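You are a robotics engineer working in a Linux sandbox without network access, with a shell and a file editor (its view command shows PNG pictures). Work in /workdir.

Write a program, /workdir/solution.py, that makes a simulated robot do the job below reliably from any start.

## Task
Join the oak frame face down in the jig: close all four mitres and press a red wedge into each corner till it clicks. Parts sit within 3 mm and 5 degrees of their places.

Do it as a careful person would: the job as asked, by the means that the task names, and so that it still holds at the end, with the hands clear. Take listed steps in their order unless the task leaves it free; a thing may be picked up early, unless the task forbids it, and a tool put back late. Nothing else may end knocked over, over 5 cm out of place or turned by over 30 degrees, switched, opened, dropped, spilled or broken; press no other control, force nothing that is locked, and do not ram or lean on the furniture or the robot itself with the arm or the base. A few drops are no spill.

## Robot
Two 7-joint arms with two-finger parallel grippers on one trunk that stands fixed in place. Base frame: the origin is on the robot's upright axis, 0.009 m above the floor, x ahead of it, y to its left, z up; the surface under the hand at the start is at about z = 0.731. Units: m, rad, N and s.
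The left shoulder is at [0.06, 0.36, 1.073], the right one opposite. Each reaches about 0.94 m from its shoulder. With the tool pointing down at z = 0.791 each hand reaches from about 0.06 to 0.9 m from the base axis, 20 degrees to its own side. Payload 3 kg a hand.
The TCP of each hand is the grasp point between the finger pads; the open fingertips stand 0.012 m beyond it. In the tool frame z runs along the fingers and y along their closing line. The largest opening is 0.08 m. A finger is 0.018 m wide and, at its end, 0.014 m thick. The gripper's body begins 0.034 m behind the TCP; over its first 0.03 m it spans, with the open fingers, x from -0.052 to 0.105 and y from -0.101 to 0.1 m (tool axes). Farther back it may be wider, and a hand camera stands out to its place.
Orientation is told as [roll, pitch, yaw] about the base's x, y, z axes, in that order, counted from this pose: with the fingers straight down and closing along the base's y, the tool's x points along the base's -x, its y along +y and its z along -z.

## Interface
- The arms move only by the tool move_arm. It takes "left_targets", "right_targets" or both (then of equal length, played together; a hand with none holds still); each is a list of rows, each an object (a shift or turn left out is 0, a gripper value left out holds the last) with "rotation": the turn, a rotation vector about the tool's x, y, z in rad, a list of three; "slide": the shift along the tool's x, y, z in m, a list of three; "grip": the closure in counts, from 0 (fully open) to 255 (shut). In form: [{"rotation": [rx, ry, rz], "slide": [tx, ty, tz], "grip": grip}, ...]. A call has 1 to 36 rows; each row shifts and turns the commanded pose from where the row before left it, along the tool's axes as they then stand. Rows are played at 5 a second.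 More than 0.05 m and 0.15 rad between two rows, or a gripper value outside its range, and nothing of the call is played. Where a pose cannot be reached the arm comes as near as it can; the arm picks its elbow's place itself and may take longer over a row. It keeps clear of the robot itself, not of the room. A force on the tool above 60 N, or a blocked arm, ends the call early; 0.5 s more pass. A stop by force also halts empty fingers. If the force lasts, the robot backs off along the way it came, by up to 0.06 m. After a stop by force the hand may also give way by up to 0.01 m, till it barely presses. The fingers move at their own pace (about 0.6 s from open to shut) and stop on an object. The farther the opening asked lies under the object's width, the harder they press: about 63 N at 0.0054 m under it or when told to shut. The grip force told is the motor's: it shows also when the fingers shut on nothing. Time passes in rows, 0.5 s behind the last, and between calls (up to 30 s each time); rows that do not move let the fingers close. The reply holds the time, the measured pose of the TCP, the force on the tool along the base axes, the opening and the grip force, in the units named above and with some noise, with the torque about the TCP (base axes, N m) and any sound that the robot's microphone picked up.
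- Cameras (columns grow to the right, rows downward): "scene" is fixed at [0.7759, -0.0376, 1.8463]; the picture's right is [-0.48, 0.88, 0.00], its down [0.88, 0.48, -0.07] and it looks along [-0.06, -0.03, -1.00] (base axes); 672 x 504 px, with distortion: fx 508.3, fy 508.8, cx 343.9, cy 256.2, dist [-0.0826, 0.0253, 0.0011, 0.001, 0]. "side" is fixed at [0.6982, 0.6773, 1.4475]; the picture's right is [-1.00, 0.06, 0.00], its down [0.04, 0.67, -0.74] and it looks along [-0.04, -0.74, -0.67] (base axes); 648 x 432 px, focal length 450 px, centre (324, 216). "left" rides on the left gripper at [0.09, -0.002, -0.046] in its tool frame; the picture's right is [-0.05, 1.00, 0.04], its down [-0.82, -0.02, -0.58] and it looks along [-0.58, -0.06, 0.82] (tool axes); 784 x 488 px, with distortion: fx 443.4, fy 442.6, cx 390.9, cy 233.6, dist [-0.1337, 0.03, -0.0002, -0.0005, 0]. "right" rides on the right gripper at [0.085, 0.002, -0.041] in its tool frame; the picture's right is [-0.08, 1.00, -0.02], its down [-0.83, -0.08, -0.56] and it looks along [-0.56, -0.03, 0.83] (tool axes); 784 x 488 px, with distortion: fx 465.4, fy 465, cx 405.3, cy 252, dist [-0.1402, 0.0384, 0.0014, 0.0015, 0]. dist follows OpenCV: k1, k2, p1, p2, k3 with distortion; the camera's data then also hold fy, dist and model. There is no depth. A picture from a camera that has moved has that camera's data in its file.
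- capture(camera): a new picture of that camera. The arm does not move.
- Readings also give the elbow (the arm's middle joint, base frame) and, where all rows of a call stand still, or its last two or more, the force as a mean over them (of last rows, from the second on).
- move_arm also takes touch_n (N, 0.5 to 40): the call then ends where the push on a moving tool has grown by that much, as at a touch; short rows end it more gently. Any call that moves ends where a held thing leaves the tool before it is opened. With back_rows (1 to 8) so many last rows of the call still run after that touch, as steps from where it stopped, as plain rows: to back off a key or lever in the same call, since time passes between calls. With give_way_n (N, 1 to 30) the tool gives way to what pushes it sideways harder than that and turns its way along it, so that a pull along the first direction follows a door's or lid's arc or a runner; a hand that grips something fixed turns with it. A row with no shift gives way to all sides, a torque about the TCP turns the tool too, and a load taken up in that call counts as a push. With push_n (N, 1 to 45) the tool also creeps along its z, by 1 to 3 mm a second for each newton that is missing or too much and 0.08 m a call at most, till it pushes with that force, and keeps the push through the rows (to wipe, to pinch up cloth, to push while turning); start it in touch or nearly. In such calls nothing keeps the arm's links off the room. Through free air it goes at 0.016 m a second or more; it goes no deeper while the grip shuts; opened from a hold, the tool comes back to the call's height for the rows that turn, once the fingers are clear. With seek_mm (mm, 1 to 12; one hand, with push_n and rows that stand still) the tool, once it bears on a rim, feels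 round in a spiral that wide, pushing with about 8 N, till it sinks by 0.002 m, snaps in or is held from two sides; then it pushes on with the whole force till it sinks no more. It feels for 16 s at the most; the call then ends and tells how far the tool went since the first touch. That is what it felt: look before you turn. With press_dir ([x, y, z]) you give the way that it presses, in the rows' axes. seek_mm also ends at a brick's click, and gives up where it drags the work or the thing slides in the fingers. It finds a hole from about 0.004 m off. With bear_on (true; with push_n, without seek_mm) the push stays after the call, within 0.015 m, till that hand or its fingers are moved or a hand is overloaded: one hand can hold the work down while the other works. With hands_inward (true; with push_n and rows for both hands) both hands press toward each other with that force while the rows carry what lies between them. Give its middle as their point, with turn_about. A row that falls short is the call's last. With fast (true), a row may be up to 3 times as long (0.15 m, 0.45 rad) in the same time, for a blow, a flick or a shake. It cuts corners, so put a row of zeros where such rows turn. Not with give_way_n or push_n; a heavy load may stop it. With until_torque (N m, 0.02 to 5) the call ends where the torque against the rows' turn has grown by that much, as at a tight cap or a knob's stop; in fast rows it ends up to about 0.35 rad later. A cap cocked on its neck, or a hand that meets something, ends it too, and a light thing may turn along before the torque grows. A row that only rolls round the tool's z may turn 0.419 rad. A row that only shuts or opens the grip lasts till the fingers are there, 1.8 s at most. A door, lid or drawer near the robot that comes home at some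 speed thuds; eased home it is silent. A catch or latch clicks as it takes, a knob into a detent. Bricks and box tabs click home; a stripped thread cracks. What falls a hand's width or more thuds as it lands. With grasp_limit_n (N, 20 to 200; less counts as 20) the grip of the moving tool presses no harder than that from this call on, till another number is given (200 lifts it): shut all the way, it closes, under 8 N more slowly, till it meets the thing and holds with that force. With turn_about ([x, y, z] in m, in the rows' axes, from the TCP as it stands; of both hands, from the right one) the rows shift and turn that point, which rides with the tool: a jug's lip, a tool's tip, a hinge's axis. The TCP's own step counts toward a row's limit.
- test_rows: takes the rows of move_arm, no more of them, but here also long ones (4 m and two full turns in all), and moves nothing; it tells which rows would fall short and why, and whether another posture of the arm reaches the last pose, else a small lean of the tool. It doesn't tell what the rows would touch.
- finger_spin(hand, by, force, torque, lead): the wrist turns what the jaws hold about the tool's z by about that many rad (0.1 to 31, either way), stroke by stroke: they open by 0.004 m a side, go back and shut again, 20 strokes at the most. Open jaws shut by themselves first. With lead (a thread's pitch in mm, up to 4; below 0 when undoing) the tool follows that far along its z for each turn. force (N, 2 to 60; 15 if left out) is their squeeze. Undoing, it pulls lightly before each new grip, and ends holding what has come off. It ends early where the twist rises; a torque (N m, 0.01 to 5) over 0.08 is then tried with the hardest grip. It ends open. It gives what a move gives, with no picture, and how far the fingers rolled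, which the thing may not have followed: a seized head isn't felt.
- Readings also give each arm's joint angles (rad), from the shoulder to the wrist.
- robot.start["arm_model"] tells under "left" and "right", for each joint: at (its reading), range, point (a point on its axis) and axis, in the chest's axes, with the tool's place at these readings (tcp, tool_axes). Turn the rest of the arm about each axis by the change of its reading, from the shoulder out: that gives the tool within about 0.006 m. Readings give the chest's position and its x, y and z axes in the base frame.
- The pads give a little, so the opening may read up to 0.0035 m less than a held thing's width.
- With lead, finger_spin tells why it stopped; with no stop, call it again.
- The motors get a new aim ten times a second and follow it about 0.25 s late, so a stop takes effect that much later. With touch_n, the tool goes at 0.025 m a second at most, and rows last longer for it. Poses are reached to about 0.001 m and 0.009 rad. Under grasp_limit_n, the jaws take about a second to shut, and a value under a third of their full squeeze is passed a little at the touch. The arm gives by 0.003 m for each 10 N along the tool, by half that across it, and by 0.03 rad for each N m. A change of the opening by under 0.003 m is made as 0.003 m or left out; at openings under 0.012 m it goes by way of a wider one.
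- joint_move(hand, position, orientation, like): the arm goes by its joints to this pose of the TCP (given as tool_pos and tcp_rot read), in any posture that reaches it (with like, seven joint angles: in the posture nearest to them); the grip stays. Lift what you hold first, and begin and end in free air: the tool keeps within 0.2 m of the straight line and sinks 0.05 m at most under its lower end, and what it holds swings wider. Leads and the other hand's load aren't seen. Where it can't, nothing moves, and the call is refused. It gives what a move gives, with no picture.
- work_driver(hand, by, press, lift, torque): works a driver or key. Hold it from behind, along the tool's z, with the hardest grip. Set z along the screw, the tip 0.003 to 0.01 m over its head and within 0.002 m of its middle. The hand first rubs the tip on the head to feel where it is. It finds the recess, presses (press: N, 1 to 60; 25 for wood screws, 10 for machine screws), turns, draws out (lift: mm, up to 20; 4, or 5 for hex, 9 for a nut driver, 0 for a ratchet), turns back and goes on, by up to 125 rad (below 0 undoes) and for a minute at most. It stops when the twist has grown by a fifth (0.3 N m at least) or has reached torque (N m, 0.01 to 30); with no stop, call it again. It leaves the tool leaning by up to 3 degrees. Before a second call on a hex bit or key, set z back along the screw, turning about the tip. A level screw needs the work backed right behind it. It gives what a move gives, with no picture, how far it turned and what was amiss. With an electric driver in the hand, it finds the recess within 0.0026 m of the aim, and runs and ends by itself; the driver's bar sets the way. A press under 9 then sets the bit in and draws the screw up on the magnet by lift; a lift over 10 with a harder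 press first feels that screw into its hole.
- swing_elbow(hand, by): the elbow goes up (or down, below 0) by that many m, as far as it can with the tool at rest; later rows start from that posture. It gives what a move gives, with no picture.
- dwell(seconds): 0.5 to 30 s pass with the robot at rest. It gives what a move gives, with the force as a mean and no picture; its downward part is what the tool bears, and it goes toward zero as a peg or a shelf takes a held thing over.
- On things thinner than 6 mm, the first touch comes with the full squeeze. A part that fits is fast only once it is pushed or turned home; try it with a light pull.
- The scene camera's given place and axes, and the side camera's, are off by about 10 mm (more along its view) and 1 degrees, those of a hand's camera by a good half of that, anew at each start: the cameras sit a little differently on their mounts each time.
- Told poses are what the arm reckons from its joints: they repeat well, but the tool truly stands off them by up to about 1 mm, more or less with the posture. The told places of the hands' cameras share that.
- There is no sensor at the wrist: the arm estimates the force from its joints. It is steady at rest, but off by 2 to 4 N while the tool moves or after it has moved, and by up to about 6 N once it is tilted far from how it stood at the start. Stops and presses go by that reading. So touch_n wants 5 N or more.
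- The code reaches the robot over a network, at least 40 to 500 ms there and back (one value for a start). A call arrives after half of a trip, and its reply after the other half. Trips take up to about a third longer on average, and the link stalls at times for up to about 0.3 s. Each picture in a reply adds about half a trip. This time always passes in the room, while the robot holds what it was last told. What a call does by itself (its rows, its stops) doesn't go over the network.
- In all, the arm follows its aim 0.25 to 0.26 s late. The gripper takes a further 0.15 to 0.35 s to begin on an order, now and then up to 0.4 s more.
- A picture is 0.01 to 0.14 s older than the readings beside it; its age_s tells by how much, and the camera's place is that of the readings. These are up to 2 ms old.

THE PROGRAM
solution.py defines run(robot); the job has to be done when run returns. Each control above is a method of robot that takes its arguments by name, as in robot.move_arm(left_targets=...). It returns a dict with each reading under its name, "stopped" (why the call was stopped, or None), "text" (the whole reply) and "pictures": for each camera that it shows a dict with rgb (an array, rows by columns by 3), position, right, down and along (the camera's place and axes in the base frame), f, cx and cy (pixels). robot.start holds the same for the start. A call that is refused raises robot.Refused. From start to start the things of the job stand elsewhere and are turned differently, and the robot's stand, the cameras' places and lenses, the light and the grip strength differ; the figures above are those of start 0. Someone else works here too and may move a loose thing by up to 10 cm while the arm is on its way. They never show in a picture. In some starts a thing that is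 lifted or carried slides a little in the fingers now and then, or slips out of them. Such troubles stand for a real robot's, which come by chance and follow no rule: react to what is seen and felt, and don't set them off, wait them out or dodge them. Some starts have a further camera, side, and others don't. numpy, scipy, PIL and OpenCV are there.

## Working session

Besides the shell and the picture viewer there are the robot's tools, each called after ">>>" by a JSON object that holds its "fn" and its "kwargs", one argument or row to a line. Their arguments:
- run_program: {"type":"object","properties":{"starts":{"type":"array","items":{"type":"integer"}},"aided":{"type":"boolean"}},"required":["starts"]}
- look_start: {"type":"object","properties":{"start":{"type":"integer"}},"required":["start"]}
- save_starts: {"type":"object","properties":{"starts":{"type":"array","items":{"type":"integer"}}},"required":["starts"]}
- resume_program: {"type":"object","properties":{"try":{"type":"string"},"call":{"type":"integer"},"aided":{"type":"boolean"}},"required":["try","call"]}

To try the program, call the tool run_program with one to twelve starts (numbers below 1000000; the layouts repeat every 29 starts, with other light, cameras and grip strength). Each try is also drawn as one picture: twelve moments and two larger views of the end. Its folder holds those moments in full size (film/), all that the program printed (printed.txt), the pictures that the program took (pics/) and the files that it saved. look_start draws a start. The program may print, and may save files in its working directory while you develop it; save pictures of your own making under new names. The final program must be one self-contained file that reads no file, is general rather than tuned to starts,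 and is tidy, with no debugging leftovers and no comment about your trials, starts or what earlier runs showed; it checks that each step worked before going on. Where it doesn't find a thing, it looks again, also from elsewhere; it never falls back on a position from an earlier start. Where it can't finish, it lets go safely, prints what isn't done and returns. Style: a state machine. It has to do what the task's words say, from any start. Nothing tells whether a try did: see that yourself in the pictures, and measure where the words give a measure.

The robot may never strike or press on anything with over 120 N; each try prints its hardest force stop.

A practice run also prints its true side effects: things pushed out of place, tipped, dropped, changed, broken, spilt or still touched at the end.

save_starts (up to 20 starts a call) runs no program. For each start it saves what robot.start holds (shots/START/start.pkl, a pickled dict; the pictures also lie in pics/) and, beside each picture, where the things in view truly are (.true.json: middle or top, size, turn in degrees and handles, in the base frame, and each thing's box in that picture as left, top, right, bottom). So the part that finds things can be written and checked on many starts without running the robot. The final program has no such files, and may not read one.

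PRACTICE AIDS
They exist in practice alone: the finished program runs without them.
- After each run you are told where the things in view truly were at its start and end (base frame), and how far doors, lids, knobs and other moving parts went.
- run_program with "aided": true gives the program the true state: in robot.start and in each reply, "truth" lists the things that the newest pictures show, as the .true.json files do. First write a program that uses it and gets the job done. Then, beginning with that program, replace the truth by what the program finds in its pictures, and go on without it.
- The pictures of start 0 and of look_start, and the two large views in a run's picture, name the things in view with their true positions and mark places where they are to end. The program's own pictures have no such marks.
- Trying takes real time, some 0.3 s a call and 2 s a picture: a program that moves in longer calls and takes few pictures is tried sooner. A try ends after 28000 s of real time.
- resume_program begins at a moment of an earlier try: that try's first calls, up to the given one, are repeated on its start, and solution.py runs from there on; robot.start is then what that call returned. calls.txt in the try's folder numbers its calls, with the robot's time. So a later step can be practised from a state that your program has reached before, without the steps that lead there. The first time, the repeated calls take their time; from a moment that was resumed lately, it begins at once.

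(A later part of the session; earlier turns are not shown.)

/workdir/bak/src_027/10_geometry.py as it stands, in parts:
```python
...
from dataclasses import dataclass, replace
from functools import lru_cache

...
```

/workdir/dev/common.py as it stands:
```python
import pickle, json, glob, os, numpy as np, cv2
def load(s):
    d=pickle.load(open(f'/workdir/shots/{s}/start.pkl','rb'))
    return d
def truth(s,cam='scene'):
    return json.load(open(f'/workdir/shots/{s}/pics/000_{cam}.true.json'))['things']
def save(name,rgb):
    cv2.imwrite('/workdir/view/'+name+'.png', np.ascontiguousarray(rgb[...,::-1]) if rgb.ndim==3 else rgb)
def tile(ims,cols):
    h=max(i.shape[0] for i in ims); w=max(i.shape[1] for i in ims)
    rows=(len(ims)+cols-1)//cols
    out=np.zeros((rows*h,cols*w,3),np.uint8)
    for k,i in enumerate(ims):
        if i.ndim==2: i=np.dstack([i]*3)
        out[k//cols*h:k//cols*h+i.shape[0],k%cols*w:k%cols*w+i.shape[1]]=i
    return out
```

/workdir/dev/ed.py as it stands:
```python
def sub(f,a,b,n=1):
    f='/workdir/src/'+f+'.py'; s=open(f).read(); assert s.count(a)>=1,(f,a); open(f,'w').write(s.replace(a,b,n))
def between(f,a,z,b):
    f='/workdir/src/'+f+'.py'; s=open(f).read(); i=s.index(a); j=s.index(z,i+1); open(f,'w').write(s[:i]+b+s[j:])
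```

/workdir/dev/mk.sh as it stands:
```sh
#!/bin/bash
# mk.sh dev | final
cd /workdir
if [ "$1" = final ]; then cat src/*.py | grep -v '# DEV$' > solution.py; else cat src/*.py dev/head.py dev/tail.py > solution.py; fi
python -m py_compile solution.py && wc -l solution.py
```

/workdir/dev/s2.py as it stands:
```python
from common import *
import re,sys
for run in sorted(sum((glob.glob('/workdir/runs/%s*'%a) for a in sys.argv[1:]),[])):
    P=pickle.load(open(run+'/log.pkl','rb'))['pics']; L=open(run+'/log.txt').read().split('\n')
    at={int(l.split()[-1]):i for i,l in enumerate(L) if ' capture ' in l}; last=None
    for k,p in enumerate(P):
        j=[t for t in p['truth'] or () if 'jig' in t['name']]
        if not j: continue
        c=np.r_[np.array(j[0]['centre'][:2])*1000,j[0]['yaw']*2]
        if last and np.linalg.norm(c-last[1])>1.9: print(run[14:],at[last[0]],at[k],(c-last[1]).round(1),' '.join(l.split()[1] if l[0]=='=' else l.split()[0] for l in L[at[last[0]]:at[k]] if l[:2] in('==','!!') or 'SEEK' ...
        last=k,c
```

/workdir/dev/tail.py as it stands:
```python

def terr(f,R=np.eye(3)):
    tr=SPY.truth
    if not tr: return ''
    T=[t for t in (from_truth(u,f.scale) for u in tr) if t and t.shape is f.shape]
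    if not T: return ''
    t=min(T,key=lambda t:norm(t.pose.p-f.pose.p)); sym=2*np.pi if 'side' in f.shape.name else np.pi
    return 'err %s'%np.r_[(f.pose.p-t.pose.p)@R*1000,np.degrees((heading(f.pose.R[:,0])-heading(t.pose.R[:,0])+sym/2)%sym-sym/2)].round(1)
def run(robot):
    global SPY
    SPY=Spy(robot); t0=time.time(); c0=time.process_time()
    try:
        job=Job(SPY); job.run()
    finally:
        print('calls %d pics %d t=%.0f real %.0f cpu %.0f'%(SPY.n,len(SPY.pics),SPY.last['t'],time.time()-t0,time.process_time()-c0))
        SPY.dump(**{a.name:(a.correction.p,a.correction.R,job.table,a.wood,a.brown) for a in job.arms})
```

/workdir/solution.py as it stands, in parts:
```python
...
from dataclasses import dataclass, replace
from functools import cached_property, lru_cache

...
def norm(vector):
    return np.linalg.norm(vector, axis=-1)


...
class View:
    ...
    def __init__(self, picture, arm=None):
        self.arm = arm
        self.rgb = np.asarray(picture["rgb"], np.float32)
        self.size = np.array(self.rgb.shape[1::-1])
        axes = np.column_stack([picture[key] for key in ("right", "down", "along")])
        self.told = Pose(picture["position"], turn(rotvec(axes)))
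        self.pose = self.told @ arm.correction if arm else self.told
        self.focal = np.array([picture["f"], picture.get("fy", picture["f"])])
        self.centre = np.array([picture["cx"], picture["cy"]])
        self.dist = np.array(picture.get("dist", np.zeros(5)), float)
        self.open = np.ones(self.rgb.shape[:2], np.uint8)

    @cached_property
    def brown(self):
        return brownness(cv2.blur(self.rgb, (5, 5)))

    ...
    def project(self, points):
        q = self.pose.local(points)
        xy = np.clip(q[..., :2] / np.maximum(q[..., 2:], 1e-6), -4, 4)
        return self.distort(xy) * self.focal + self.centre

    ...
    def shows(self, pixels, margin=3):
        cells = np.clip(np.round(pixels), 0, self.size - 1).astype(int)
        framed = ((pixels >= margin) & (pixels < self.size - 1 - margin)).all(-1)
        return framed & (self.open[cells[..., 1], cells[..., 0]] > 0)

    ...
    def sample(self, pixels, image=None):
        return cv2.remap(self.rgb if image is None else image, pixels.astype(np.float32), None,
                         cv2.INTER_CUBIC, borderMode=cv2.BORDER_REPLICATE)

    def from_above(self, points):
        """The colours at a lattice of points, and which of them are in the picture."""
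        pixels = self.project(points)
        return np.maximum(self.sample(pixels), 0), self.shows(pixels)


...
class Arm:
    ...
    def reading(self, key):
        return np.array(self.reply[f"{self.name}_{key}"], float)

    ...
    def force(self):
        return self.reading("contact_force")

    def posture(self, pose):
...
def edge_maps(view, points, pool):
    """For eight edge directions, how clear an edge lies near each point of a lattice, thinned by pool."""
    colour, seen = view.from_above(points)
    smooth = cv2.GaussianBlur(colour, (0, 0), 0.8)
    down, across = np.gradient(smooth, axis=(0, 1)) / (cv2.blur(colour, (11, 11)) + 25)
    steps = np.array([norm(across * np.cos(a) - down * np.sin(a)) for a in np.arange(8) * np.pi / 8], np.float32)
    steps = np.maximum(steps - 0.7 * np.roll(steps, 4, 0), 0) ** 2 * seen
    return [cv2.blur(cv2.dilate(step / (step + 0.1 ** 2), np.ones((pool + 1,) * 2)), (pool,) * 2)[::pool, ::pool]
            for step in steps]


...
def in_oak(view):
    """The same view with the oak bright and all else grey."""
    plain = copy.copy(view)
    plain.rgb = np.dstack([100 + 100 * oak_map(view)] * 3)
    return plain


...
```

>>> {"fn": "resume_program", "kwargs": {
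  "try": "037_start3009",
  "call": 455
}}

```text
start 3009: the program ran to its end; ended at 719 s after 27 calls; force stops 0; side effects: none; picture: runs/046_start3009/film.png
truly, at the start (base frame, m): frame jig middle [0.626, -0.211, 0.744], turned -104.0 degrees; long oak side middle [0.597, -0.583, 0.751], turned -178.0 degrees; short oak side middle [0.617, 0.021, 0.751], turned -46.0 degrees; long oak side middle [0.552, -0.482, 0.751], turned -180.0 degrees; short oak side middle [0.628, 0.099, 0.751], turned 174.0 degrees; red corner wedge middle [0.636, 0.168, 0.746], turned 150.0 degrees; red corner wedge middle [0.75, -0.007, 0.746], turned 133.0 degrees; red corner wedge middle [0.695, -0.027, 0.746], turned -123.0 degrees; red corner wedge middle [0.577, 0.167, 0.746], turned 177.0 degrees; short side board middle [0.65, 0.061, 0.735], turned 80.0 degrees; long side board middle [0.582, -0.516, 0.736], turned 94.0 degrees
truly, at the end (base frame, m): frame jig middle [0.626, -0.211, 0.744], turned -104.0 degrees; long oak side middle [0.56, -0.194, 0.757], turned -104.0 degrees; short oak side middle [0.649, -0.119, 0.757], turned 166.0 degrees; long oak side middle [0.694, -0.227, 0.757], turned 76.0 degrees; short oak side middle [0.603, -0.302, 0.757], turned -14.0 degrees; red corner wedge middle [0.58, -0.098, 0.761], turned 166.0 degrees; red corner wedge middle [0.673, -0.322, 0.763], turned 166.0 degrees; red corner wedge middle [0.7, -0.049, 0.746], turned -129.0 degrees; red corner wedge middle [0.533, -0.288, 0.761], turned -104.0 degrees; long side board middle [0.582, -0.516, 0.736], turned 94.0 degrees; short side board middle [0.65, 0.061, 0.735], turned 80.0 degrees
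ne
[[-2.86234, 2.86234], [-1.72788, 1.72788], [-2.86234, 2.86234], [0.10472, 3.03687], [-2.86234, 2.86234], [-0.57596, 3.12414], [-3.64774, 2.07694]]
still 692.8 [0.5335, -0.2883, 0.7805] [-9.3, -2.6, 30.8] [-3.99, -1.24, 17.71] None None
still 693.7 [0.5337, -0.2883, 0.7805] [0.1, -0.6, 12.7] [-3.51, -1.4, 18.01] None None
still 694.5 [0.5337, -0.2884, 0.7805] [-4.7, -1.7, 22.5] [-3.24, -1.34, 17.64] None None
still 695.4 [0.5338, -0.2884, 0.7805] [-2.7, -1.2, 16.9] [-3.03, -1.3, 17.58] None None
still 696.3 [0.5337, -0.2884, 0.7804] [1.1, -1.0, 11.0] [-2.67, -1.35, 17.17] None None
still 697.1 [0.5338, -0.2884, 0.7804] [0.4, -1.1, 12.5] [-2.39, -1.35, 16.91] None None
still 698.0 [0.5338, -0.2883, 0.7804] [0.6, -0.9, 12.3] [-2.36, -1.33, 17.03] None None
still 698.9 [0.5338, -0.2882, 0.7804] [-1.3, -0.6, 14.0] [-2.25, -1.14, 17.23] None None
deeper 700.5 [0.534, -0.288, 0.7804] [-5.1, -1.8, 24.9] [-4.56, -1.32, 26.82] None None
still 701.4 [0.5342, -0.288, 0.7803] [-4.8, -1.7, 28.4] [-4.67, -1.37, 26.82] None None
still 702.2 [0.5343, -0.2879, 0.7803] [-1.0, -0.4, 20.8] [-4.22, -0.99, 26.36] None None
still 703.1 [0.5344, -0.2878, 0.7803] [-7.8, -1.0, 35.1] [-3.84, -0.66, 26.35] None None
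still 704.0 [0.5345, -0.2877, 0.7803] [-6.5, -0.5, 33.0] [-3.72, -0.34, 26.52] None None
still 704.9 [0.5346, -0.2876, 0.7803] [-4.8, -0.6, 28.8] [-3.58, -0.23, 26.24] None None
deeper 706.5 [0.5348, -0.287, 0.7804] [-11.0, -0.8, 43.4] [-6.35, -0.14, 36.24] None None
still 707.4 [0.5349, -0.2869, 0.7804] [-3.0, 0.6, 29.0] [-6.01, 0.13, 35.77] None None
still 708.2 [0.535, -0.2868, 0.7804] [-4.6, 0.6, 31.5] [-5.81, 0.43, 35.49] None None
still 709.1 [0.535, -0.2867, 0.7804] [-7.8, 1.9, 40.9] [-5.65, 0.73, 35.81] None None
still 710.0 [0.535, -0.2867, 0.7804] [-2.0, 1.8, 28.4] [-5.61, 0.81, 35.7] None None
still 710.8 [0.5351, -0.2866, 0.7804] [-6.9, 0.4, 36.9] [-5.44, 0.97, 35.34] None None
deeper 712.5 [0.5352, -0.2867, 0.7804] [-5.4, 1.0, 40.5] [-8.31, 0.54, 45.25] None None
still 713.4 [0.5352, -0.2867, 0.7804] [-6.1, 0.5, 40.1] [-8.02, 0.4, 45.01] None None
still 714.2 [0.5353, -0.2868, 0.7804] [-6.1, 0.6, 39.2] [-7.98, 0.22, 45.09] None None
still 715.1 [0.5353, -0.2869, 0.7804] [-9.8, 0.0, 49.7] [-7.86, 0.02, 45.32] None None
still 716.0 [0.5353, -0.287, 0.7804] [-6.9, -0.5, 43.3] [-7.74, -0.2, 45.14] None None
still 716.8 [0.5355, -0.2873, 0.7804] [-6.9, -0.1, 41.4] [-7.64, -0.4, 44.69] None None
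up 718.7 [0.5327, -0.2884, 0.8095] [0.0, -0.2, -1.8] None None None
```

```bash
cd /workdir && cp bak/solution_037.py solution.py && cmp solution.py runs/037_start3009/solution.py && echo restored
```

```text
restored
```

```bash
cd /workdir/dev && python - <<'EOF'
from ed import *
sub('30_arm','''        return self.reading("contact_force")
''','''        return self.reading("mean force" if f"{self.name}_mean force" in self.reply else "contact_force")
''')
EOF
cd /workdir && dev/mk.sh final && diff solution.py bak/solution_037.py; grep -n "\.force\b" solution.py; grep -c "DEV" solution.py; awk 'length>120' solution.py | wc -l; cp solution.py bak/solution_047.py
```

```text
1878 solution.py
444c444
<         return self.reading("mean force" if f"{self.name}_mean force" in self.reply else "contact_force")
---
>         return self.reading("contact_force")
1413:        clicks, idle = arm.clicks, arm.force
1416:            deeper = arm.aim.moved((arm.force - idle - Z * force) * GIVE)
0
0
```

>>> {"fn": "run_program", "kwargs": {
  "starts": [3012,3013,3014,3015,3016,3017,3018,3019,3020,3021,3022,3023]
}}

```text
start 3012: the simulator could not run this start; take another

start 3013: the program ran to its end; ended at 1027 s after 626 calls; force stops 0; side effects: none; picture: runs/047_start3013/film.png
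truly, at the start (base frame, m): frame jig middle [0.707, -0.135, 0.76], turned -173.0 degrees; long oak side middle [0.711, -0.502, 0.768], turned 11.0 degrees; short oak side middle [0.8, -0.313, 0.758], turned 5.0 degrees; long oak side middle [0.697, -0.408, 0.768], turned 8.0 degrees; short oak side middle [0.688, 0.234, 0.768], turned 171.0 degrees; red corner wedge middle [0.658, 0.284, 0.763], turned 40.0 degrees; red corner wedge middle [0.827, 0.17, 0.763], turned 176.0 degrees; red corner wedge middle [0.59, 0.186, 0.763], turned 177.0 degrees; red corner wedge middle [0.68, 0.102, 0.763], turned 80.0 degrees; short side board middle [0.691, 0.168, 0.752], turned 51.0 degrees; long side board middle [0.709, -0.437, 0.752], turned 96.0 degrees
truly, at the end (base frame, m): frame jig middle [0.709, -0.134, 0.76], turned -173.0 degrees; long oak side middle [0.701, -0.068, 0.772], turned -173.0 degrees; short oak side middle [0.8, -0.123, 0.772], turned 97.0 degrees; long oak side middle [0.717, -0.201, 0.772], turned 7.0 degrees; short oak side middle [0.618, -0.146, 0.772], turned -83.0 degrees; red corner wedge middle [0.607, -0.077, 0.777], turned -173.0 degrees; red corner wedge middle [0.624, -0.215, 0.777], turned 97.0 degrees; red corner wedge middle [0.811, -0.192, 0.777], turned -173.0 degrees; red corner wedge middle [0.794, -0.054, 0.777], turned 97.0 degrees
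pick: the long side is not where it was
The frame is joined and all four wedges are home.

start 3014: the program ran to its end; ended at 870 s after 464 calls; force stops 0; side effects: none; picture: runs/047_start3014/film.png
truly, at the start (base frame, m): frame jig middle [0.68, -0.042, 0.742], turned -167.0 degrees; long oak side middle [0.629, 0.39, 0.75], turned -34.0 degrees; short oak side middle [0.759, -0.266, 0.75], turned 172.0 degrees; long oak side middle [0.617, 0.23, 0.75], turned -165.0 degrees; short oak side middle [0.865, -0.365, 0.75], turned -56.0 degrees; red corner wedge middle [0.6, -0.229, 0.746], turned 145.0 degrees; red corner wedge middle [0.675, -0.347, 0.746], turned 102.0 degrees; red corner wedge middle [0.703, -0.397, 0.746], turned 141.0 degrees; red corner wedge middle [0.641, -0.412, 0.746], turned 53.0 degrees; long side board middle [0.611, 0.285, 0.735], turned -67.0 degrees; short side board middle [0.741, -0.3, 0.735], turned -83.0 degrees
truly, at the end (base frame, m): frame jig middle [0.68, -0.041, 0.742], turned -167.0 degrees; long oak side middle [0.666, 0.021, 0.754], turned -167.0 degrees; short oak side middle [0.765, -0.022, 0.754], turned 103.0 degrees; long oak side middle [0.695, -0.103, 0.754], turned 13.0 degrees; short oak side middle [0.595, -0.061, 0.754], turned -77.0 degrees; red corner wedge middle [0.607, -0.126, 0.758], turned -76.0 degrees; red corner wedge middle [0.753, 0.043, 0.758], turned 103.0 degrees; red corner wedge middle [0.783, -0.086, 0.758], turned 13.0 degrees; red corner wedge middle [0.578, 0.003, 0.758], turned 13.0 degrees
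The frame is joined and all four wedges are home.

start 3015: the program ran to its end; ended at 1090 s after 482 calls; force stops 0; side effects: none; picture: runs/047_start3015/film.png
truly, at the start (base frame, m): frame jig middle [0.774, -0.084, 0.757], turned -85.0 degrees; long oak side middle [0.877, -0.398, 0.764], turned -36.0 degrees; short oak side middle [0.807, -0.312, 0.764], turned -171.0 degrees; long oak side middle [0.814, 0.106, 0.763], turned -2.0 degrees; short oak side middle [0.842, 0.251, 0.764], turned -7.0 degrees; red corner wedge middle [0.697, -0.42, 0.76], turned -134.0 degrees; red corner wedge middle [0.748, -0.361, 0.76], turned 166.0 degrees; red corner wedge middle [0.759, -0.454, 0.76], turned -41.0 degrees; red corner wedge middle [0.677, -0.289, 0.76], turned 51.0 degrees; short side board middle [0.786, -0.382, 0.749], turned -97.0 degrees
truly, at the end (base frame, m): frame jig middle [0.774, -0.084, 0.757], turned -85.0 degrees; long oak side middle [0.843, -0.078, 0.77], turned 95.0 degrees; short oak side middle [0.765, 0.011, 0.77], turned -175.0 degrees; long oak side middle [0.705, -0.09, 0.77], turned -85.0 degrees; short oak side middle [0.782, -0.179, 0.77], turned 5.0 degrees; red corner wedge middle [0.693, 0.007, 0.774], turned -175.0 degrees; red corner wedge middle [0.71, -0.188, 0.774], turned -85.0 degrees; red corner wedge middle [0.854, -0.176, 0.774], turned 5.0 degrees; red corner wedge middle [0.837, 0.02, 0.774], turned -85.0 degrees
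pick: the long side is not where it was
The frame is joined and all four wedges are home.

start 3016: the simulator could not run this start; take another

start 3017: the program ran to its end; ended at 737 s after 441 calls; force stops 0; side effects: none; picture: runs/047_start3017/film.png
truly, at the start (base frame, m): frame jig middle [0.707, -0.12, 0.756], turned 89.0 degrees; long oak side middle [0.723, 0.27, 0.763], turned -18.0 degrees; short oak side middle [0.765, -0.406, 0.763], turned 162.0 degrees; long oak side middle [0.733, 0.162, 0.763], turned 163.0 degrees; short oak side middle [0.728, -0.465, 0.763], turned -35.0 degrees; red corner wedge middle [0.642, -0.322, 0.759], turned -39.0 degrees; red corner wedge middle [0.622, -0.352, 0.759], turned -89.0 degrees; red corner wedge middle [0.636, -0.504, 0.759], turned -18.0 degrees; red corner wedge middle [0.631, -0.406, 0.759], turned -39.0 degrees; short side board middle [0.692, -0.426, 0.748], turned -110.0 degrees; long side board middle [0.743, 0.19, 0.748], turned -97.0 degrees
truly, at the end (base frame, m): frame jig middle [0.707, -0.12, 0.756], turned 89.0 degrees; long oak side middle [0.641, -0.119, 0.768], turned -91.0 degrees; short oak side middle [0.705, -0.211, 0.768], turned -1.0 degrees; long oak side middle [0.773, -0.121, 0.768], turned 89.0 degrees; short oak side middle [0.708, -0.029, 0.768], turned 179.0 degrees; red corner wedge middle [0.639, -0.025, 0.772], turned -1.0 degrees; red corner wedge middle [0.774, -0.216, 0.772], turned 0.0 degrees; red corner wedge middle [0.636, -0.213, 0.772], turned 89.0 degrees; red corner wedge middle [0.777, -0.028, 0.772], turned 89.0 degrees
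The frame is joined and all four wedges are home.

start 3018: the program ran to its end; ended at 783 s after 436 calls; force stops 0; side effects: none; picture: runs/047_start3018/film.png
truly, at the start (base frame, m): frame jig middle [0.669, -0.207, 0.746], turned 175.0 degrees; long oak side middle [0.693, -0.48, 0.752], turned -176.0 degrees; short oak side middle [0.651, 0.151, 0.753], turned 6.0 degrees; long oak side middle [0.676, 0.002, 0.753], turned 166.0 degrees; short oak side middle [0.681, -0.55, 0.752], turned -31.0 degrees; red corner wedge middle [0.593, -0.406, 0.748], turned 35.0 degrees; red corner wedge middle [0.561, -0.583, 0.748], turned -73.0 degrees; red corner wedge middle [0.652, -0.609, 0.748], turned -131.0 degrees; red corner wedge middle [0.535, -0.437, 0.748], turned -11.0 degrees; long side board middle [0.683, 0.05, 0.737], turned -96.0 degrees
truly, at the end (base frame, m): frame jig middle [0.669, -0.207, 0.746], turned 175.0 degrees; long oak side middle [0.675, -0.137, 0.759], turned 175.0 degrees; short oak side middle [0.573, -0.198, 0.759], turned -95.0 degrees; long oak side middle [0.663, -0.277, 0.759], turned -5.0 degrees; short oak side middle [0.765, -0.216, 0.759], turned 85.0 degrees; red corner wedge middle [0.577, -0.125, 0.763], turned 174.0 degrees; red corner wedge middle [0.775, -0.143, 0.763], turned -95.0 degrees; red corner wedge middle [0.761, -0.29, 0.763], turned 175.0 degrees; red corner wedge middle [0.563, -0.271, 0.763], turned 85.0 degrees
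lay_side: stopped (right hand): the held thing left the tool; the commanded pose is now the measured one
The frame is joined and all four wedges are home.

start 3019: the simulator could not run this start; take another

start 3020: the program ran to its end; ended at 820 s after 485 calls; force stops 1, the hardest at 60 N; side effects: none; picture: runs/047_start3020/film.png
truly, at the start (base frame, m): frame jig middle [0.611, -0.04, 0.761], turned -4.0 degrees; long oak side middle [0.515, 0.294, 0.769], turned 1.0 degrees; short oak side middle [0.698, -0.287, 0.769], turned -171.0 degrees; long oak side middle [0.557, 0.203, 0.769], turned 29.0 degrees; short oak side middle [0.753, -0.391, 0.769], turned 6.0 degrees; red corner wedge middle [0.555, -0.223, 0.765], turned 153.0 degrees; red corner wedge middle [0.707, -0.234, 0.765], turned -64.0 degrees; red corner wedge middle [0.56, -0.354, 0.765], turned -142.0 degrees; red corner wedge middle [0.541, -0.444, 0.765], turned -137.0 degrees; short side board middle [0.658, -0.342, 0.754], turned -92.0 degrees; long side board middle [0.555, 0.277, 0.754], turned -98.0 degrees
truly, at the end (base frame, m): frame jig middle [0.611, -0.04, 0.761], turned -4.0 degrees; long oak side middle [0.607, -0.103, 0.772], turned -4.0 degrees; short oak side middle [0.697, -0.045, 0.772], turned 86.0 degrees; long oak side middle [0.614, 0.023, 0.772], turned 176.0 degrees; short oak side middle [0.524, -0.034, 0.772], turned -94.0 degrees; red corner wedge middle [0.696, -0.111, 0.777], turned 176.0 degrees; red corner wedge middle [0.704, 0.02, 0.777], turned -94.0 degrees; red corner wedge middle [0.526, 0.031, 0.777], turned 176.0 degrees; red corner wedge middle [0.517, -0.1, 0.777], turned -95.0 degrees
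start_wedge: stopped (right hand): the held thing left the tool; the commanded pose is now the measured one
The frame is joined and all four wedges are home.

start 3021: the program ran to its end; ended at 836 s after 449 calls; force stops 0; side effects: none; picture: runs/047_start3021/film.png
truly, at the start (base frame, m): frame jig middle [0.614, -0.003, 0.745], turned -83.0 degrees; long oak side middle [0.633, -0.281, 0.753], turned -171.0 degrees; short oak side middle [0.653, 0.298, 0.753], turned -166.0 degrees; long oak side middle [0.678, 0.221, 0.753], turned 4.0 degrees; short oak side middle [0.76, -0.412, 0.75], turned -43.0 degrees; red corner wedge middle [0.577, 0.359, 0.749], turned -107.0 degrees; red corner wedge middle [0.717, 0.374, 0.749], turned -166.0 degrees; red corner wedge middle [0.587, 0.239, 0.749], turned -28.0 degrees; red corner wedge middle [0.623, 0.351, 0.749], turned 134.0 degrees; short side board middle [0.644, 0.272, 0.738], turned -87.0 degrees; long side board middle [0.685, -0.292, 0.738], turned -58.0 degrees
truly, at the end (base frame, m): frame jig middle [0.614, -0.003, 0.745], turned -83.0 degrees; long oak side middle [0.679, 0.005, 0.757], turned 96.0 degrees; short oak side middle [0.604, 0.086, 0.757], turned -173.0 degrees; long oak side middle [0.549, -0.01, 0.757], turned -83.0 degrees; short oak side middle [0.624, -0.092, 0.757], turned 7.0 degrees; red corner wedge middle [0.536, 0.081, 0.762], turned -174.0 degrees; red corner wedge middle [0.557, -0.102, 0.762], turned -83.0 degrees; red corner wedge middle [0.692, -0.087, 0.762], turned -173.0 degrees; red corner wedge middle [0.672, 0.097, 0.762], turned -84.0 degrees
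The frame is joined and all four wedges are home.

start 3022: the program ran to its end; ended at 1519 s after 940 calls; force stops 0; side effects: none; picture: runs/047_start3022/film.png
truly, at the start (base frame, m): frame jig middle [0.587, -0.147, 0.756], turned 76.0 degrees; long oak side middle [0.738, 0.171, 0.764], turned 158.0 degrees; short oak side middle [0.647, 0.067, 0.764], turned 175.0 degrees; long oak side middle [0.586, -0.345, 0.764], turned -6.0 degrees; short oak side middle [0.708, 0.121, 0.764], turned -13.0 degrees; red corner wedge middle [0.692, -0.004, 0.759], turned -132.0 degrees; red corner wedge middle [0.62, 0.205, 0.759], turned -31.0 degrees; red corner wedge middle [0.548, 0.057, 0.759], turned 75.0 degrees; red corner wedge middle [0.537, -0.552, 0.753], turned -9.0 degrees; long side board middle [0.606, -0.442, 0.748], turned 88.0 degrees; short side board middle [0.684, 0.101, 0.748], turned 72.0 degrees
truly, at the end (base frame, m): frame jig middle [0.587, -0.149, 0.756], turned 77.0 degrees; long oak side middle [0.522, -0.134, 0.768], turned -103.0 degrees; short oak side middle [0.608, -0.06, 0.768], turned 167.0 degrees; long oak side middle [0.652, -0.164, 0.768], turned 77.0 degrees; short oak side middle [0.566, -0.238, 0.768], turned -13.0 degrees; red corner wedge middle [0.676, -0.073, 0.772], turned -103.0 degrees; red corner wedge middle [0.498, -0.225, 0.772], turned -104.0 degrees; red corner wedge middle [0.633, -0.257, 0.772], turned 167.0 degrees; red corner wedge middle [0.541, -0.042, 0.772], turned 167.0 degrees
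pick: the fingers met something beside the short side
feel_wedge: a wedge does not click and seems to be upside down
lay_side: stopped in row 5 (left hand): the held thing left the tool; the commanded pose is now the measured one
lay_aside: stopped (left hand): the held thing left the tool; the commanded pose is now the measured one
The frame is joined and all four wedges are home.

start 3023: the program ran to its end; ended at 839 s after 470 calls; force stops 0; side effects: none; picture: runs/047_start3023/film.png
truly, at the start (base frame, m): frame jig middle [0.722, -0.003, 0.763], turned -15.0 degrees; long oak side middle [0.555, 0.337, 0.77], turned -179.0 degrees; short oak side middle [0.821, -0.238, 0.77], turned -164.0 degrees; long oak side middle [0.673, 0.231, 0.77], turned -157.0 degrees; short oak side middle [0.873, -0.308, 0.77], turned -168.0 degrees; red corner wedge middle [0.733, -0.392, 0.765], turned -138.0 degrees; red corner wedge middle [0.686, -0.268, 0.765], turned -161.0 degrees; red corner wedge middle [0.721, -0.33, 0.765], turned 12.0 degrees; red corner wedge middle [0.837, -0.366, 0.765], turned -101.0 degrees; long side board middle [0.667, 0.259, 0.754], turned -87.0 degrees
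truly, at the end (base frame, m): frame jig middle [0.722, -0.003, 0.763], turned -15.0 degrees; long oak side middle [0.74, 0.063, 0.775], turned 165.0 degrees; short oak side middle [0.812, -0.027, 0.775], turned 75.0 degrees; long oak side middle [0.705, -0.068, 0.775], turned -15.0 degrees; short oak side middle [0.632, 0.021, 0.775], turned -105.0 degrees; red corner wedge middle [0.648, 0.09, 0.779], turned -15.0 degrees; red corner wedge middle [0.797, -0.096, 0.779], turned 165.0 degrees; red corner wedge middle [0.833, 0.041, 0.779], turned -105.0 degrees; red corner wedge middle [0.611, -0.046, 0.779], turned -105.0 degrees
The frame is joined and all four wedges are home.
```

```bash
cd /workdir; ls -d runs/047*; for s in 3012 3016 3019; do ls runs/047_start$s 2>&1 | head; done; df -h /workdir | tail -1; python - <<'EOF'
C=[l.split() for l in open('runs/047_start3020/calls.txt')]
t=0; out=[]
for c in C:
    d=float(c[1])-t; t=float(c[1])
    out.append(f"{c[0]}{c[3][0]}{d:.1f}" + ("\n" if c[3]=='capture' and int(c[0])>280 else ""))
print(' '.join(out[120:]))
EOF
```

```text
runs/047_start3012
runs/047_start3013
runs/047_start3014
runs/047_start3015
runs/047_start3016
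runs/047_start3017
runs/047_start3018
runs/047_start3019
runs/047_start3020
runs/047_start3021
runs/047_start3022
runs/047_start3023
pics
printed.txt
solution.py
pics
printed.txt
solution.py
pics
printed.txt
solution.py
/dev/vda        252G   19G   63G  24% /
121c0.1 122j1.5 123m0.8 124c0.1 125j2.9 126j1.7 127j1.7 128j2.1 129j2.4 130m0.8 131c0.1 132j4.6 133j1.5 134j1.3 135m0.8 136c0.0 137j1.7 138m0.8 139c0.1 140j12.1 141m0.8 142c0.1 143j1.6 144m0.8 145c0.1 146j8.0 147j1.6 148j2.2 149j2.3 150j2.2 151m1.8 152m0.8 153c0.1 154m1.4 155m2.8 156m1.6 157m1.2 158j2.2 159j2.2 160m0.8 161c0.1 162m1.1 163m3.2 164m1.2 165m1.2 166m2.0 167j1.2 168j1.3 169m0.9 170c0.1 171j1.6 172m0.8 173c0.1 174j2.8 175j1.6 176j2.3 177j1.6 178j1.5 179j1.6 180m0.8 181c0.1 182j1.8 183m0.8 184c0.1 185j2.9 186j2.3 187j2.2 188j2.1 189m1.6 190m0.8 191c0.1 192m1.2 193m2.8 194m1.8 195m1.2 196j2.8 197j2.9 198m0.8 199c0.1 200m1.1 201m3.2 202m1.2 203m1.2 204m2.0 205m0.8 206j1.6 207j1.5 208m0.8 209c0.1 210j1.8 211m0.8 212c0.1 213j3.1 214j2.5 215j2.4 216j2.4 217m1.2 218m0.8 219c0.1 220m1.1 221m2.8 222m1.6 223m1.2 224j1.3 225j1.4 226j2.0 227m0.8 228c0.1 229m1.1 230m3.1 231m1.2 232m1.8 233m2.2 234m0.8 235j2.3 236j2.1 237j1.9 238j2.1 239m0.7 240c0.1 241j1.9 242m0.8 243c0.1 244j2.4 245j1.9 246j1.6 247j2.1 248j1.6 249j1.7 250m1.6 251c0.1 252j1.7 253m0.8 254c0.0 255j2.3 256j1.9 257j2.1 258m1.2 259m0.8 260c0.1 261m1.2 262m3.0 263m1.6 264m1.2 265j1.9 266j1.9 267j1.9 268m0.9 269c0.0 270m1.1 271m3.2 272m1.2 273m1.2 274m2.0 275j2.2 276m0.8 277c0.1 278j1.8 279m0.8 280c0.1 281j2.4 282m0.8 283c0.1
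 284j1.8 285m0.8 286c0.1
 287j1.9 288j1.3 289m1.4 290m0.8 291c0.1
 292m1.0 293m3.0 294m1.7 295m1.2 296j1.4 297j1.3 298m0.9 299c0.0
 300m1.1 301m2.8 302m1.4 303m1.4 304m1.4 305m3.4 306m1.2 307m2.0 308m3.4 309m1.4 310m0.9 311j1.2 312j1.2 313m0.8 314c0.1
 315j1.6 316m0.8 317c0.1
 318j2.3 319j2.0 320j1.7 321m1.6 322m0.8 323c0.1
 324m1.1 325m2.8 326m1.6 327m1.2 328j1.9 329m0.8 330c0.1
 331m0.9 332m2.8 333m1.4 334m1.4 335m1.4 336m3.5 337m1.2 338m2.0 339m3.4 340m1.4 341m0.9 342j1.8 343m0.8 344c0.1
 345j1.4 346m0.8 347c0.1
 348j2.5 349j1.4 350m2.4 351m0.8 352c0.1
 353m1.2 354m2.8 355m1.6 356m1.2 357j1.5 358m1.2 359m1.6 360m1.4 361j1.7 362j1.6 363m0.8 364c0.1
 365j1.6 366m0.8 367c0.1
 368j2.5 369j2.0 370m0.8 371c0.1
 372j2.0 373j1.1 374m0.8 375c0.1
 376j1.3 377m0.8 378c0.1
 379j2.6 380j1.3 381j1.9 382m0.8 383c0.1
 384j2.0 385m0.8 386c0.1
 387j3.8 388j1.4 389m1.2 390m0.9 391c0.0
 392m1.5 393m3.0 394m1.6 395m2.1 396j2.4 397j1.6 398m0.8 399c0.1
 400m1.1 401m2.8 402m1.6 403m1.5 404m1.5 405m12.9 406m3.9 407m4.2 408m4.8 409m8.1 410m30.8 411j31.7 412m2.5 413c0.9
 414j31.3 415m0.8 416c0.1
 417j1.9 418j1.7 419m1.6 420m0.8 421c0.0
 422m1.1 423m2.8 424m1.6 425m1.3 426j1.4 427j2.1 428m1.5 429c0.1
 430m0.9 431m2.8 432m1.4 433m1.4 434m1.4 435m3.5 436m1.2 437m2.0 438m3.0 439m1.2 440m1.2 441m3.3 442m2.0 443m1.8 444m1.6 445m1.6 446m1.7 447m1.6 448j2.1 449m2.0 450m3.4 451m2.0 452m1.8 453m1.6 454m1.6 455m1.4 456m2.0 457j1.8 458j1.2 459m1.9 460m3.5 461m2.0 462m1.8 463m1.8 464m1.6 465m2.0 466j1.4 467m1.2 468m3.7 469m2.0 470m2.0 471m1.8 472m1.8 473m1.6 474m2.2 475m0.8 476j1.3 477j1.2 478m0.8 479c0.1
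 480j1.7 481m0.8 482c0.1
 483j2.7 484j1.7 485j1.5
```

View /workdir/runs/047_start3022/film.png

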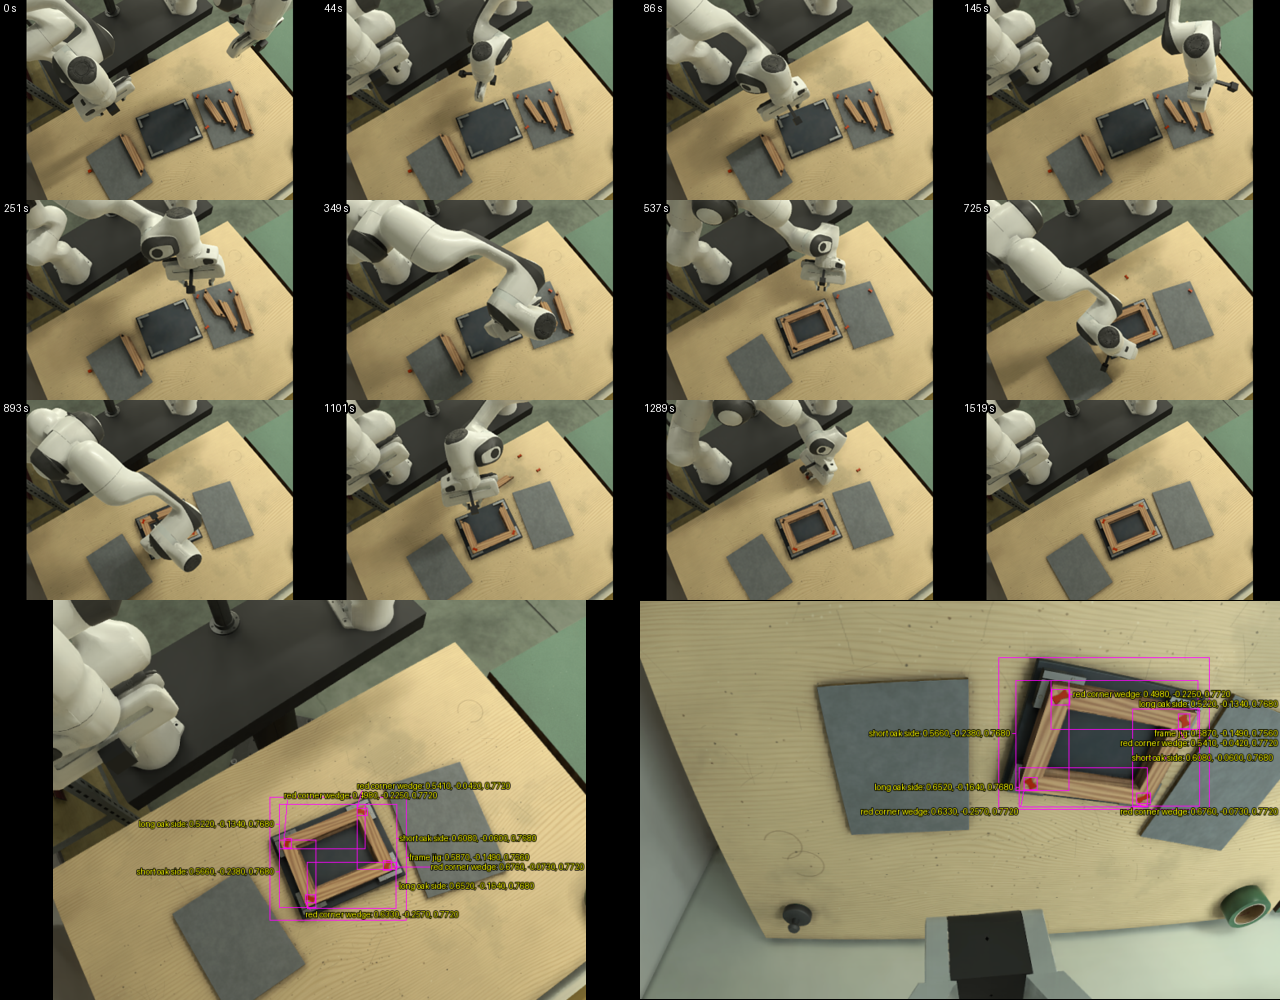

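```bash
cd /workdir && free -m; nproc; (dmesg 2>/dev/null | tail -30); for s in 3012 3013 3014 3015 3016 3017 3018 3019 3020 3021 3022 3023; do d=runs/047_start$s; echo "$s pics=$(ls $d/pics/*.png | wc -l) first=$(ls -tr --time-style=+%T -l $d/pics | sed -n 2p | awk '{print $6}') last=$(ls -t --time-style=+%T -l $d/pics | sed -n 2p | awk '{print $6,$7}') printed=$(stat -c %y $d/printed.txt | cut -c12-19)"; done; for s in 3012 3016 3019; do echo == $s; cat runs/047_start$s/printed.txt; done; ps aux --sort=-rss | head -5 | cut -c1-200
```

```text
               total        used        free      shared  buff/cache   available
Mem:            3984         340        3670          13         194        3644
Swap:              0           0           0
2
3012 pics=77 first=00:00:00 last=00:00:00 000_left.json printed=02:28:46
3013 pics=111 first=00:00:00 last=00:00:00 000_left.json printed=03:28:42
3014 pics=81 first=00:00:00 last=00:00:00 000_left.json printed=03:27:10
3015 pics=84 first=00:00:00 last=00:00:00 000_left.json printed=03:28:33
3016 pics=78 first=00:00:00 last=00:00:00 000_left.json printed=02:28:11
3017 pics=82 first=00:00:00 last=00:00:00 000_left.json printed=03:26:32
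3018 pics=86 first=00:00:00 last=00:00:00 000_left.json printed=03:26:37
3019 pics=75 first=00:00:00 last=00:00:00 000_left.json printed=02:37:36
3020 pics=89 first=00:00:00 last=00:00:00 000_left.json printed=03:27:16
3021 pics=83 first=00:00:00 last=00:00:00 000_left.json printed=03:25:58
3022 pics=165 first=00:00:00 last=00:00:00 000_left.json printed=03:35:41
3023 pics=83 first=00:00:00 last=00:00:00 000_left.json printed=03:26:00
== 3012
== 3016
== 3019
pick: the long side is not where it was
USER       PID %CPU %MEM    VSZ   RSS TTY      STAT START   TIME COMMAND
root         1  0.5  0.3  67324 14580 ?        S<Ll Jan04   4:30 /process_api --firecracker-init --addr 0.0.0.0:2024 --max-ws-buffer-size 32768 --block-local-connections --log-vsock-port 5002 --contro
agent    14934  0.0  0.1   7112  4236 ?        R    03:40   0:00 ps aux --sort=-rss
agent      451  0.0  0.0   6340  3768 ?        Ss   Jan04   0:00 bash /dev/fd/3
```

>>> {"fn": "run_program", "kwargs": {
  "starts": [3016],
  "aided": true
}}

```text
start 3016: the program ran to its end; ended at 845 s after 571 calls; force stops 0; side effects: none; picture: runs/048_start3016/film.png
truly, at the start (base frame, m): frame jig middle [0.735, -0.061, 0.744], turned 152.0 degrees; long oak side middle [0.793, -0.421, 0.751], turned -169.0 degrees; short oak side middle [0.705, 0.183, 0.751], turned 0.0 degrees; long oak side middle [0.845, -0.284, 0.751], turned -21.0 degrees; short oak side middle [0.923, -0.418, 0.751], turned -89.0 degrees; red corner wedge middle [0.794, 0.203, 0.746], turned 85.0 degrees; red corner wedge middle [0.77, 0.314, 0.746], turned 126.0 degrees; red corner wedge middle [0.743, 0.107, 0.746], turned 45.0 degrees; red corner wedge middle [0.795, 0.29, 0.746], turned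 104.0 degrees; short side board middle [0.747, 0.21, 0.736], turned 81.0 degrees; long side board middle [0.824, -0.349, 0.736], turned 81.0 degrees
truly, at the end (base frame, m): frame jig middle [0.737, -0.062, 0.744], turned 153.0 degrees; long oak side middle [0.765, -0.006, 0.755], turned 153.0 degrees; short oak side middle [0.814, -0.102, 0.755], turned 63.0 degrees; long oak side middle [0.707, -0.118, 0.755], turned -27.0 degrees; short oak side middle [0.659, -0.022, 0.755], turned -117.0 degrees; red corner wedge middle [0.786, -0.162, 0.759], turned -27.0 degrees; red corner wedge middle [0.687, 0.038, 0.759], turned -27.0 degrees; red corner wedge middle [0.847, -0.044, 0.759], turned 63.0 degrees; red corner wedge middle [0.626, -0.08, 0.759], turned -117.0 degrees
import 50/102; find_jig 92/296; calibrate 159/296; fit_jig 159/560; survey 272/560; lay_side 294/560; lay_side 232/560; lay_side 218/560; survey 289/560; survey 289/560; lay_side 289/560; start_wedge 289/560; start_wedge 289/560; start_wedge: stopped (left hand): the held thing left the tool; the commanded pose is now the measured one
survey 289/560; survey 289/560; start_wedge 289/560; start_wedge 289/560; start_wedge 294/560; press_wedge 294/560; press_wedge 294/560; press_wedge 294/560; press_wedge 294/560; check_frame 298/560; The frame is joined and all four wedges are home.
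```

```bash
cd /workdir && cp bak/solution_047.py solution.py
```

```text
(no output)
```

```bash
cd /workdir && cp -r src bak/src_047 && cd dev && grep -n "cached_property" ../src/*.py && python - <<'EOF'
from ed import *
sub('20_view','''        self.arm = arm
        self.rgb = np.asarray(picture["rgb"], np.float32)
        self.size = np.array(self.rgb.shape[1::-1])
''','''        self.arm, self.picture = arm, np.asarray(picture["rgb"])
        self.size = np.array(self.picture.shape[1::-1])
''')
sub('20_view','''        self.open = np.ones(self.rgb.shape[:2], np.uint8)

    @cached_property
    def brown(self):
''','''        self.open = np.ones(self.picture.shape[:2], np.uint8)

    @property
    @lru_cache(3)
    def rgb(self):
        return self.picture.astype(np.float32)

    @property
    @lru_cache(3)
    def brown(self):
''')
sub('20_view','''        pixels = self.project(points)
        return np.maximum(self.sample(pixels), 0), self.shows(pixels)
''','''        strips = map(self.project, np.array_split(points, 1 + len(points) // 50))
        colour, seen = zip(*((self.sample(pixels), self.shows(pixels)) for pixels in strips))
        return np.maximum(np.concatenate(colour), 0), np.concatenate(seen)
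''')
sub('45_find','''    steps = np.array([norm(across * np.cos(a) - down * np.sin(a)) for a in np.arange(8) * np.pi / 8], np.float32)
    steps = np.maximum(steps - 0.7 * np.roll(steps, 4, 0), 0) ** 2 * seen
''','''    slopes = [np.float32(norm(across * np.cos(a) - down * np.sin(a))) for a in np.arange(8) * np.pi / 8]
    steps = (np.maximum(slopes[k] - 0.7 * slopes[k - 4], 0) ** 2 * seen for k in range(8))
''')
sub('45_find','plain.rgb = np.dstack','plain.picture = np.dstack')
sub('10_geometry','from functools import cached_property, lru_cache','from functools import lru_cache')
EOF
cd /workdir && dev/mk.sh final && diff bak/solution_047.py solution.py; ls runs/047_start3020/pics | sed -n 1,100p | grep png | tr '\n' ' '; cat runs/047_start3020/pics/$(ls runs/047_start3020/pics | grep json | sed -n 30p)
```

```text
../src/10_geometry.py:19:from functools import cached_property, lru_cache
../src/20_view.py:30:    @cached_property
1884 solution.py
19c19
< from functools import cached_property, lru_cache
---
> from functools import lru_cache
227,229c227,228
<         self.arm = arm
<         self.rgb = np.asarray(picture["rgb"], np.float32)
<         self.size = np.array(self.rgb.shape[1::-1])
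---
>         self.arm, self.picture = arm, np.asarray(picture["rgb"])
>         self.size = np.array(self.picture.shape[1::-1])
236c235
<         self.open = np.ones(self.rgb.shape[:2], np.uint8)
---
>         self.open = np.ones(self.picture.shape[:2], np.uint8)
238c237,243
<     @cached_property
---
>     @property
>     @lru_cache(3)
>     def rgb(self):
>         return self.picture.astype(np.float32)
> 
>     @property
>     @lru_cache(3)
293,294c298,300
<         pixels = self.project(points)
<         return np.maximum(self.sample(pixels), 0), self.shows(pixels)
---
>         strips = map(self.project, np.array_split(points, 1 + len(points) // 50))
>         colour, seen = zip(*((self.sample(pixels), self.shows(pixels)) for pixels in strips))
>         return np.maximum(np.concatenate(colour), 0), np.concatenate(seen)
655,656c661,662
<     steps = np.array([norm(across * np.cos(a) - down * np.sin(a)) for a in np.arange(8) * np.pi / 8], np.float32)
<     steps = np.maximum(steps - 0.7 * np.roll(steps, 4, 0), 0) ** 2 * seen
---
>     slopes = [np.float32(norm(across * np.cos(a) - down * np.sin(a))) for a in np.arange(8) * np.pi / 8]
>     steps = (np.maximum(slopes[k] - 0.7 * slopes[k - 4], 0) ** 2 * seen for k in range(8))
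728c734
<     plain.rgb = np.dstack([100 + 100 * oak_map(view)] * 3)
---
>     plain.picture = np.dstack([100 + 100 * oak_map(view)] * 3)
000_left.png 000_right.png 000_scene.png 000_side.png 007_scene.png 013_left.png 017_left.png 021_left.png 025_left.png 028_left.png 033_left.png 037_left.png 041_left.png 045_left.png 055_right.png 059_right.png 063_right.png 067_right.png 070_right.png 075_right.png 078_right.png 083_right.png 087_right.png 092_right.png 096_right.png 101_right.png 106_right.png 109_right.png 114_right.png 117_right.png 122_right.png 125_right.png 129_right.png 132_right.png 136_right.png 140_right.png 143_right.png 146_right.png 155_left.png 160_left.png 164_left.png 168_left.png 171_left.png 180_right.png 190_right.png 199_right.png 203_right.png 212_left.png 215_left.png 223_left.png {"position": [0.7589, -0.3276, 1.0357], "right": [-0.9936, -0.1078, 0.0353], "down": [-0.1044, 0.9906, 0.0885], "along": [-0.0445, 0.0843, -0.9954], "f": 461.0, "cx": 389.9, "cy": 238.9, "fy": 460.4, "dist": [-0.1711, 0.0274, 0.0008, 0.0013, 0], "model": "radial", "age_s": 0.041}
```

```bash
cd /workdir/dev && python - <<'EOF'
from ed import *
sub('45_find','''    slopes = [np.float32(norm(across * np.cos(a) - down * np.sin(a))) for a in np.arange(8) * np.pi / 8]
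''','''    slopes = [norm(across * np.cos(a) - down * np.sin(a)) for a in np.arange(8, dtype=np.float32) * np.pi / 8]
''')
EOF
cd /workdir && dev/mk.sh final; export OMP_NUM_THREADS=1 OPENBLAS_NUM_THREADS=1; python dev/same.py solution.py > /tmp/b; paste /tmp/a /tmp/b
```

```text
1884 solution.py
rough ('jig', '82012e9b') 65/291 3.0s	rough ('jig', '82012e9b') 72/262 2.7s
calib 7186a01a 109/291 5.9s	calib 7186a01a 129/262 5.3s
ground b886a18c 144/291 6.9s	ground b886a18c 131/262 6.2s
jig ('jig', 'a13d62b1') 250/704 12.4s	jig ('jig', 'a13d62b1') 208/532 10.8s
side ('short side', 'b64dbdcc') 313/704 15.3s	side ('short side', 'b64dbdcc') 214/532 13.4s
side2 ('short side', '417fc174') 313/704 20.7s	side2 ('short side', '417fc174') 214/532 18.7s
side ('short side', '339582ef') 313/704 23.1s	side ('short side', '339582ef') 214/532 21.1s
side2 ('short side', '0c53f9e4') 313/704 31.1s	side2 ('short side', '0c53f9e4') 214/532 28.8s
```

```bash
cd /workdir && export OMP_NUM_THREADS=1 OPENBLAS_NUM_THREADS=1; sed -e '/^for bar/,$d' dev/same.py | sed -e "s/^j=S.find_jig(V.*/import tracemalloc as T\nT.start()\ndef w(n):\n    f=getattr(S,n)\n    def g(*a,**k):\n        b=T.get_traced_memory()[0]; T.reset_peak(); r=f(*a,**k); print(n,b>>20,T.get_traced_memory()[1]>>20,mem()); return r\n    setattr(S,n,g)\nw('edge_maps'); w('fit'); w('lattice')\n&/" > /tmp/s2.py; python /tmp/s2.py solution.py
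```

```text
rough ('jig', '82012e9b') 72/262 2.5s
calib 7186a01a 131/262 5.3s
ground b886a18c 133/262 6.2s
lattice 0 60 159/262
edge_maps 60 215 372/432
edge_maps 104 255 412/472
edge_maps 162 314 467/527
fit 4 30 219/527
fit 13 30 219/527
fit 13 30 219/527
fit 13 14 219/527
jig ('jig', 'a13d62b1') 219/527 12.6s
```

```bash
cd /workdir/dev && python - <<'EOF'
from ed import *
sub('45_find','''    return [cv2.blur(cv2.dilate(step / (step + 0.1 ** 2), np.ones((pool + 1,) * 2)), (pool,) * 2)[::pool, ::pool]
            for step in steps]
''','''    nearby = (cv2.dilate(step / (step + 0.1 ** 2), np.ones((pool + 1,) * 2)) for step in steps)
    return [cv2.blur(edges, (pool,) * 2)[::pool, ::pool].copy() for edges in nearby]
''')
EOF
cd /workdir && dev/mk.sh final; export OMP_NUM_THREADS=1 OPENBLAS_NUM_THREADS=1; python dev/same.py solution.py > /tmp/b; paste /tmp/a /tmp/b; grep -c DEV solution.py; awk 'length>120' solution.py | wc -l; cp solution.py bak/solution_049.py; cp -r src bak/src_049
```

```text
1884 solution.py
rough ('jig', '82012e9b') 65/291 3.0s	rough ('jig', '82012e9b') 72/228 1.9s
calib 7186a01a 109/291 5.9s	calib 7186a01a 135/228 4.6s
ground b886a18c 144/291 6.9s	ground b886a18c 139/233 5.5s
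jig ('jig', 'a13d62b1') 250/704 12.4s	jig ('jig', 'a13d62b1') 210/462 8.6s
side ('short side', 'b64dbdcc') 313/704 15.3s	side ('short side', 'b64dbdcc') 216/462 11.4s
side2 ('short side', '417fc174') 313/704 20.7s	side2 ('short side', '417fc174') 216/462 16.7s
side ('short side', '339582ef') 313/704 23.1s	side ('short side', '339582ef') 216/462 18.9s
side2 ('short side', '0c53f9e4') 313/704 31.1s	side2 ('short side', '0c53f9e4') 216/462 26.6s
0
0
```

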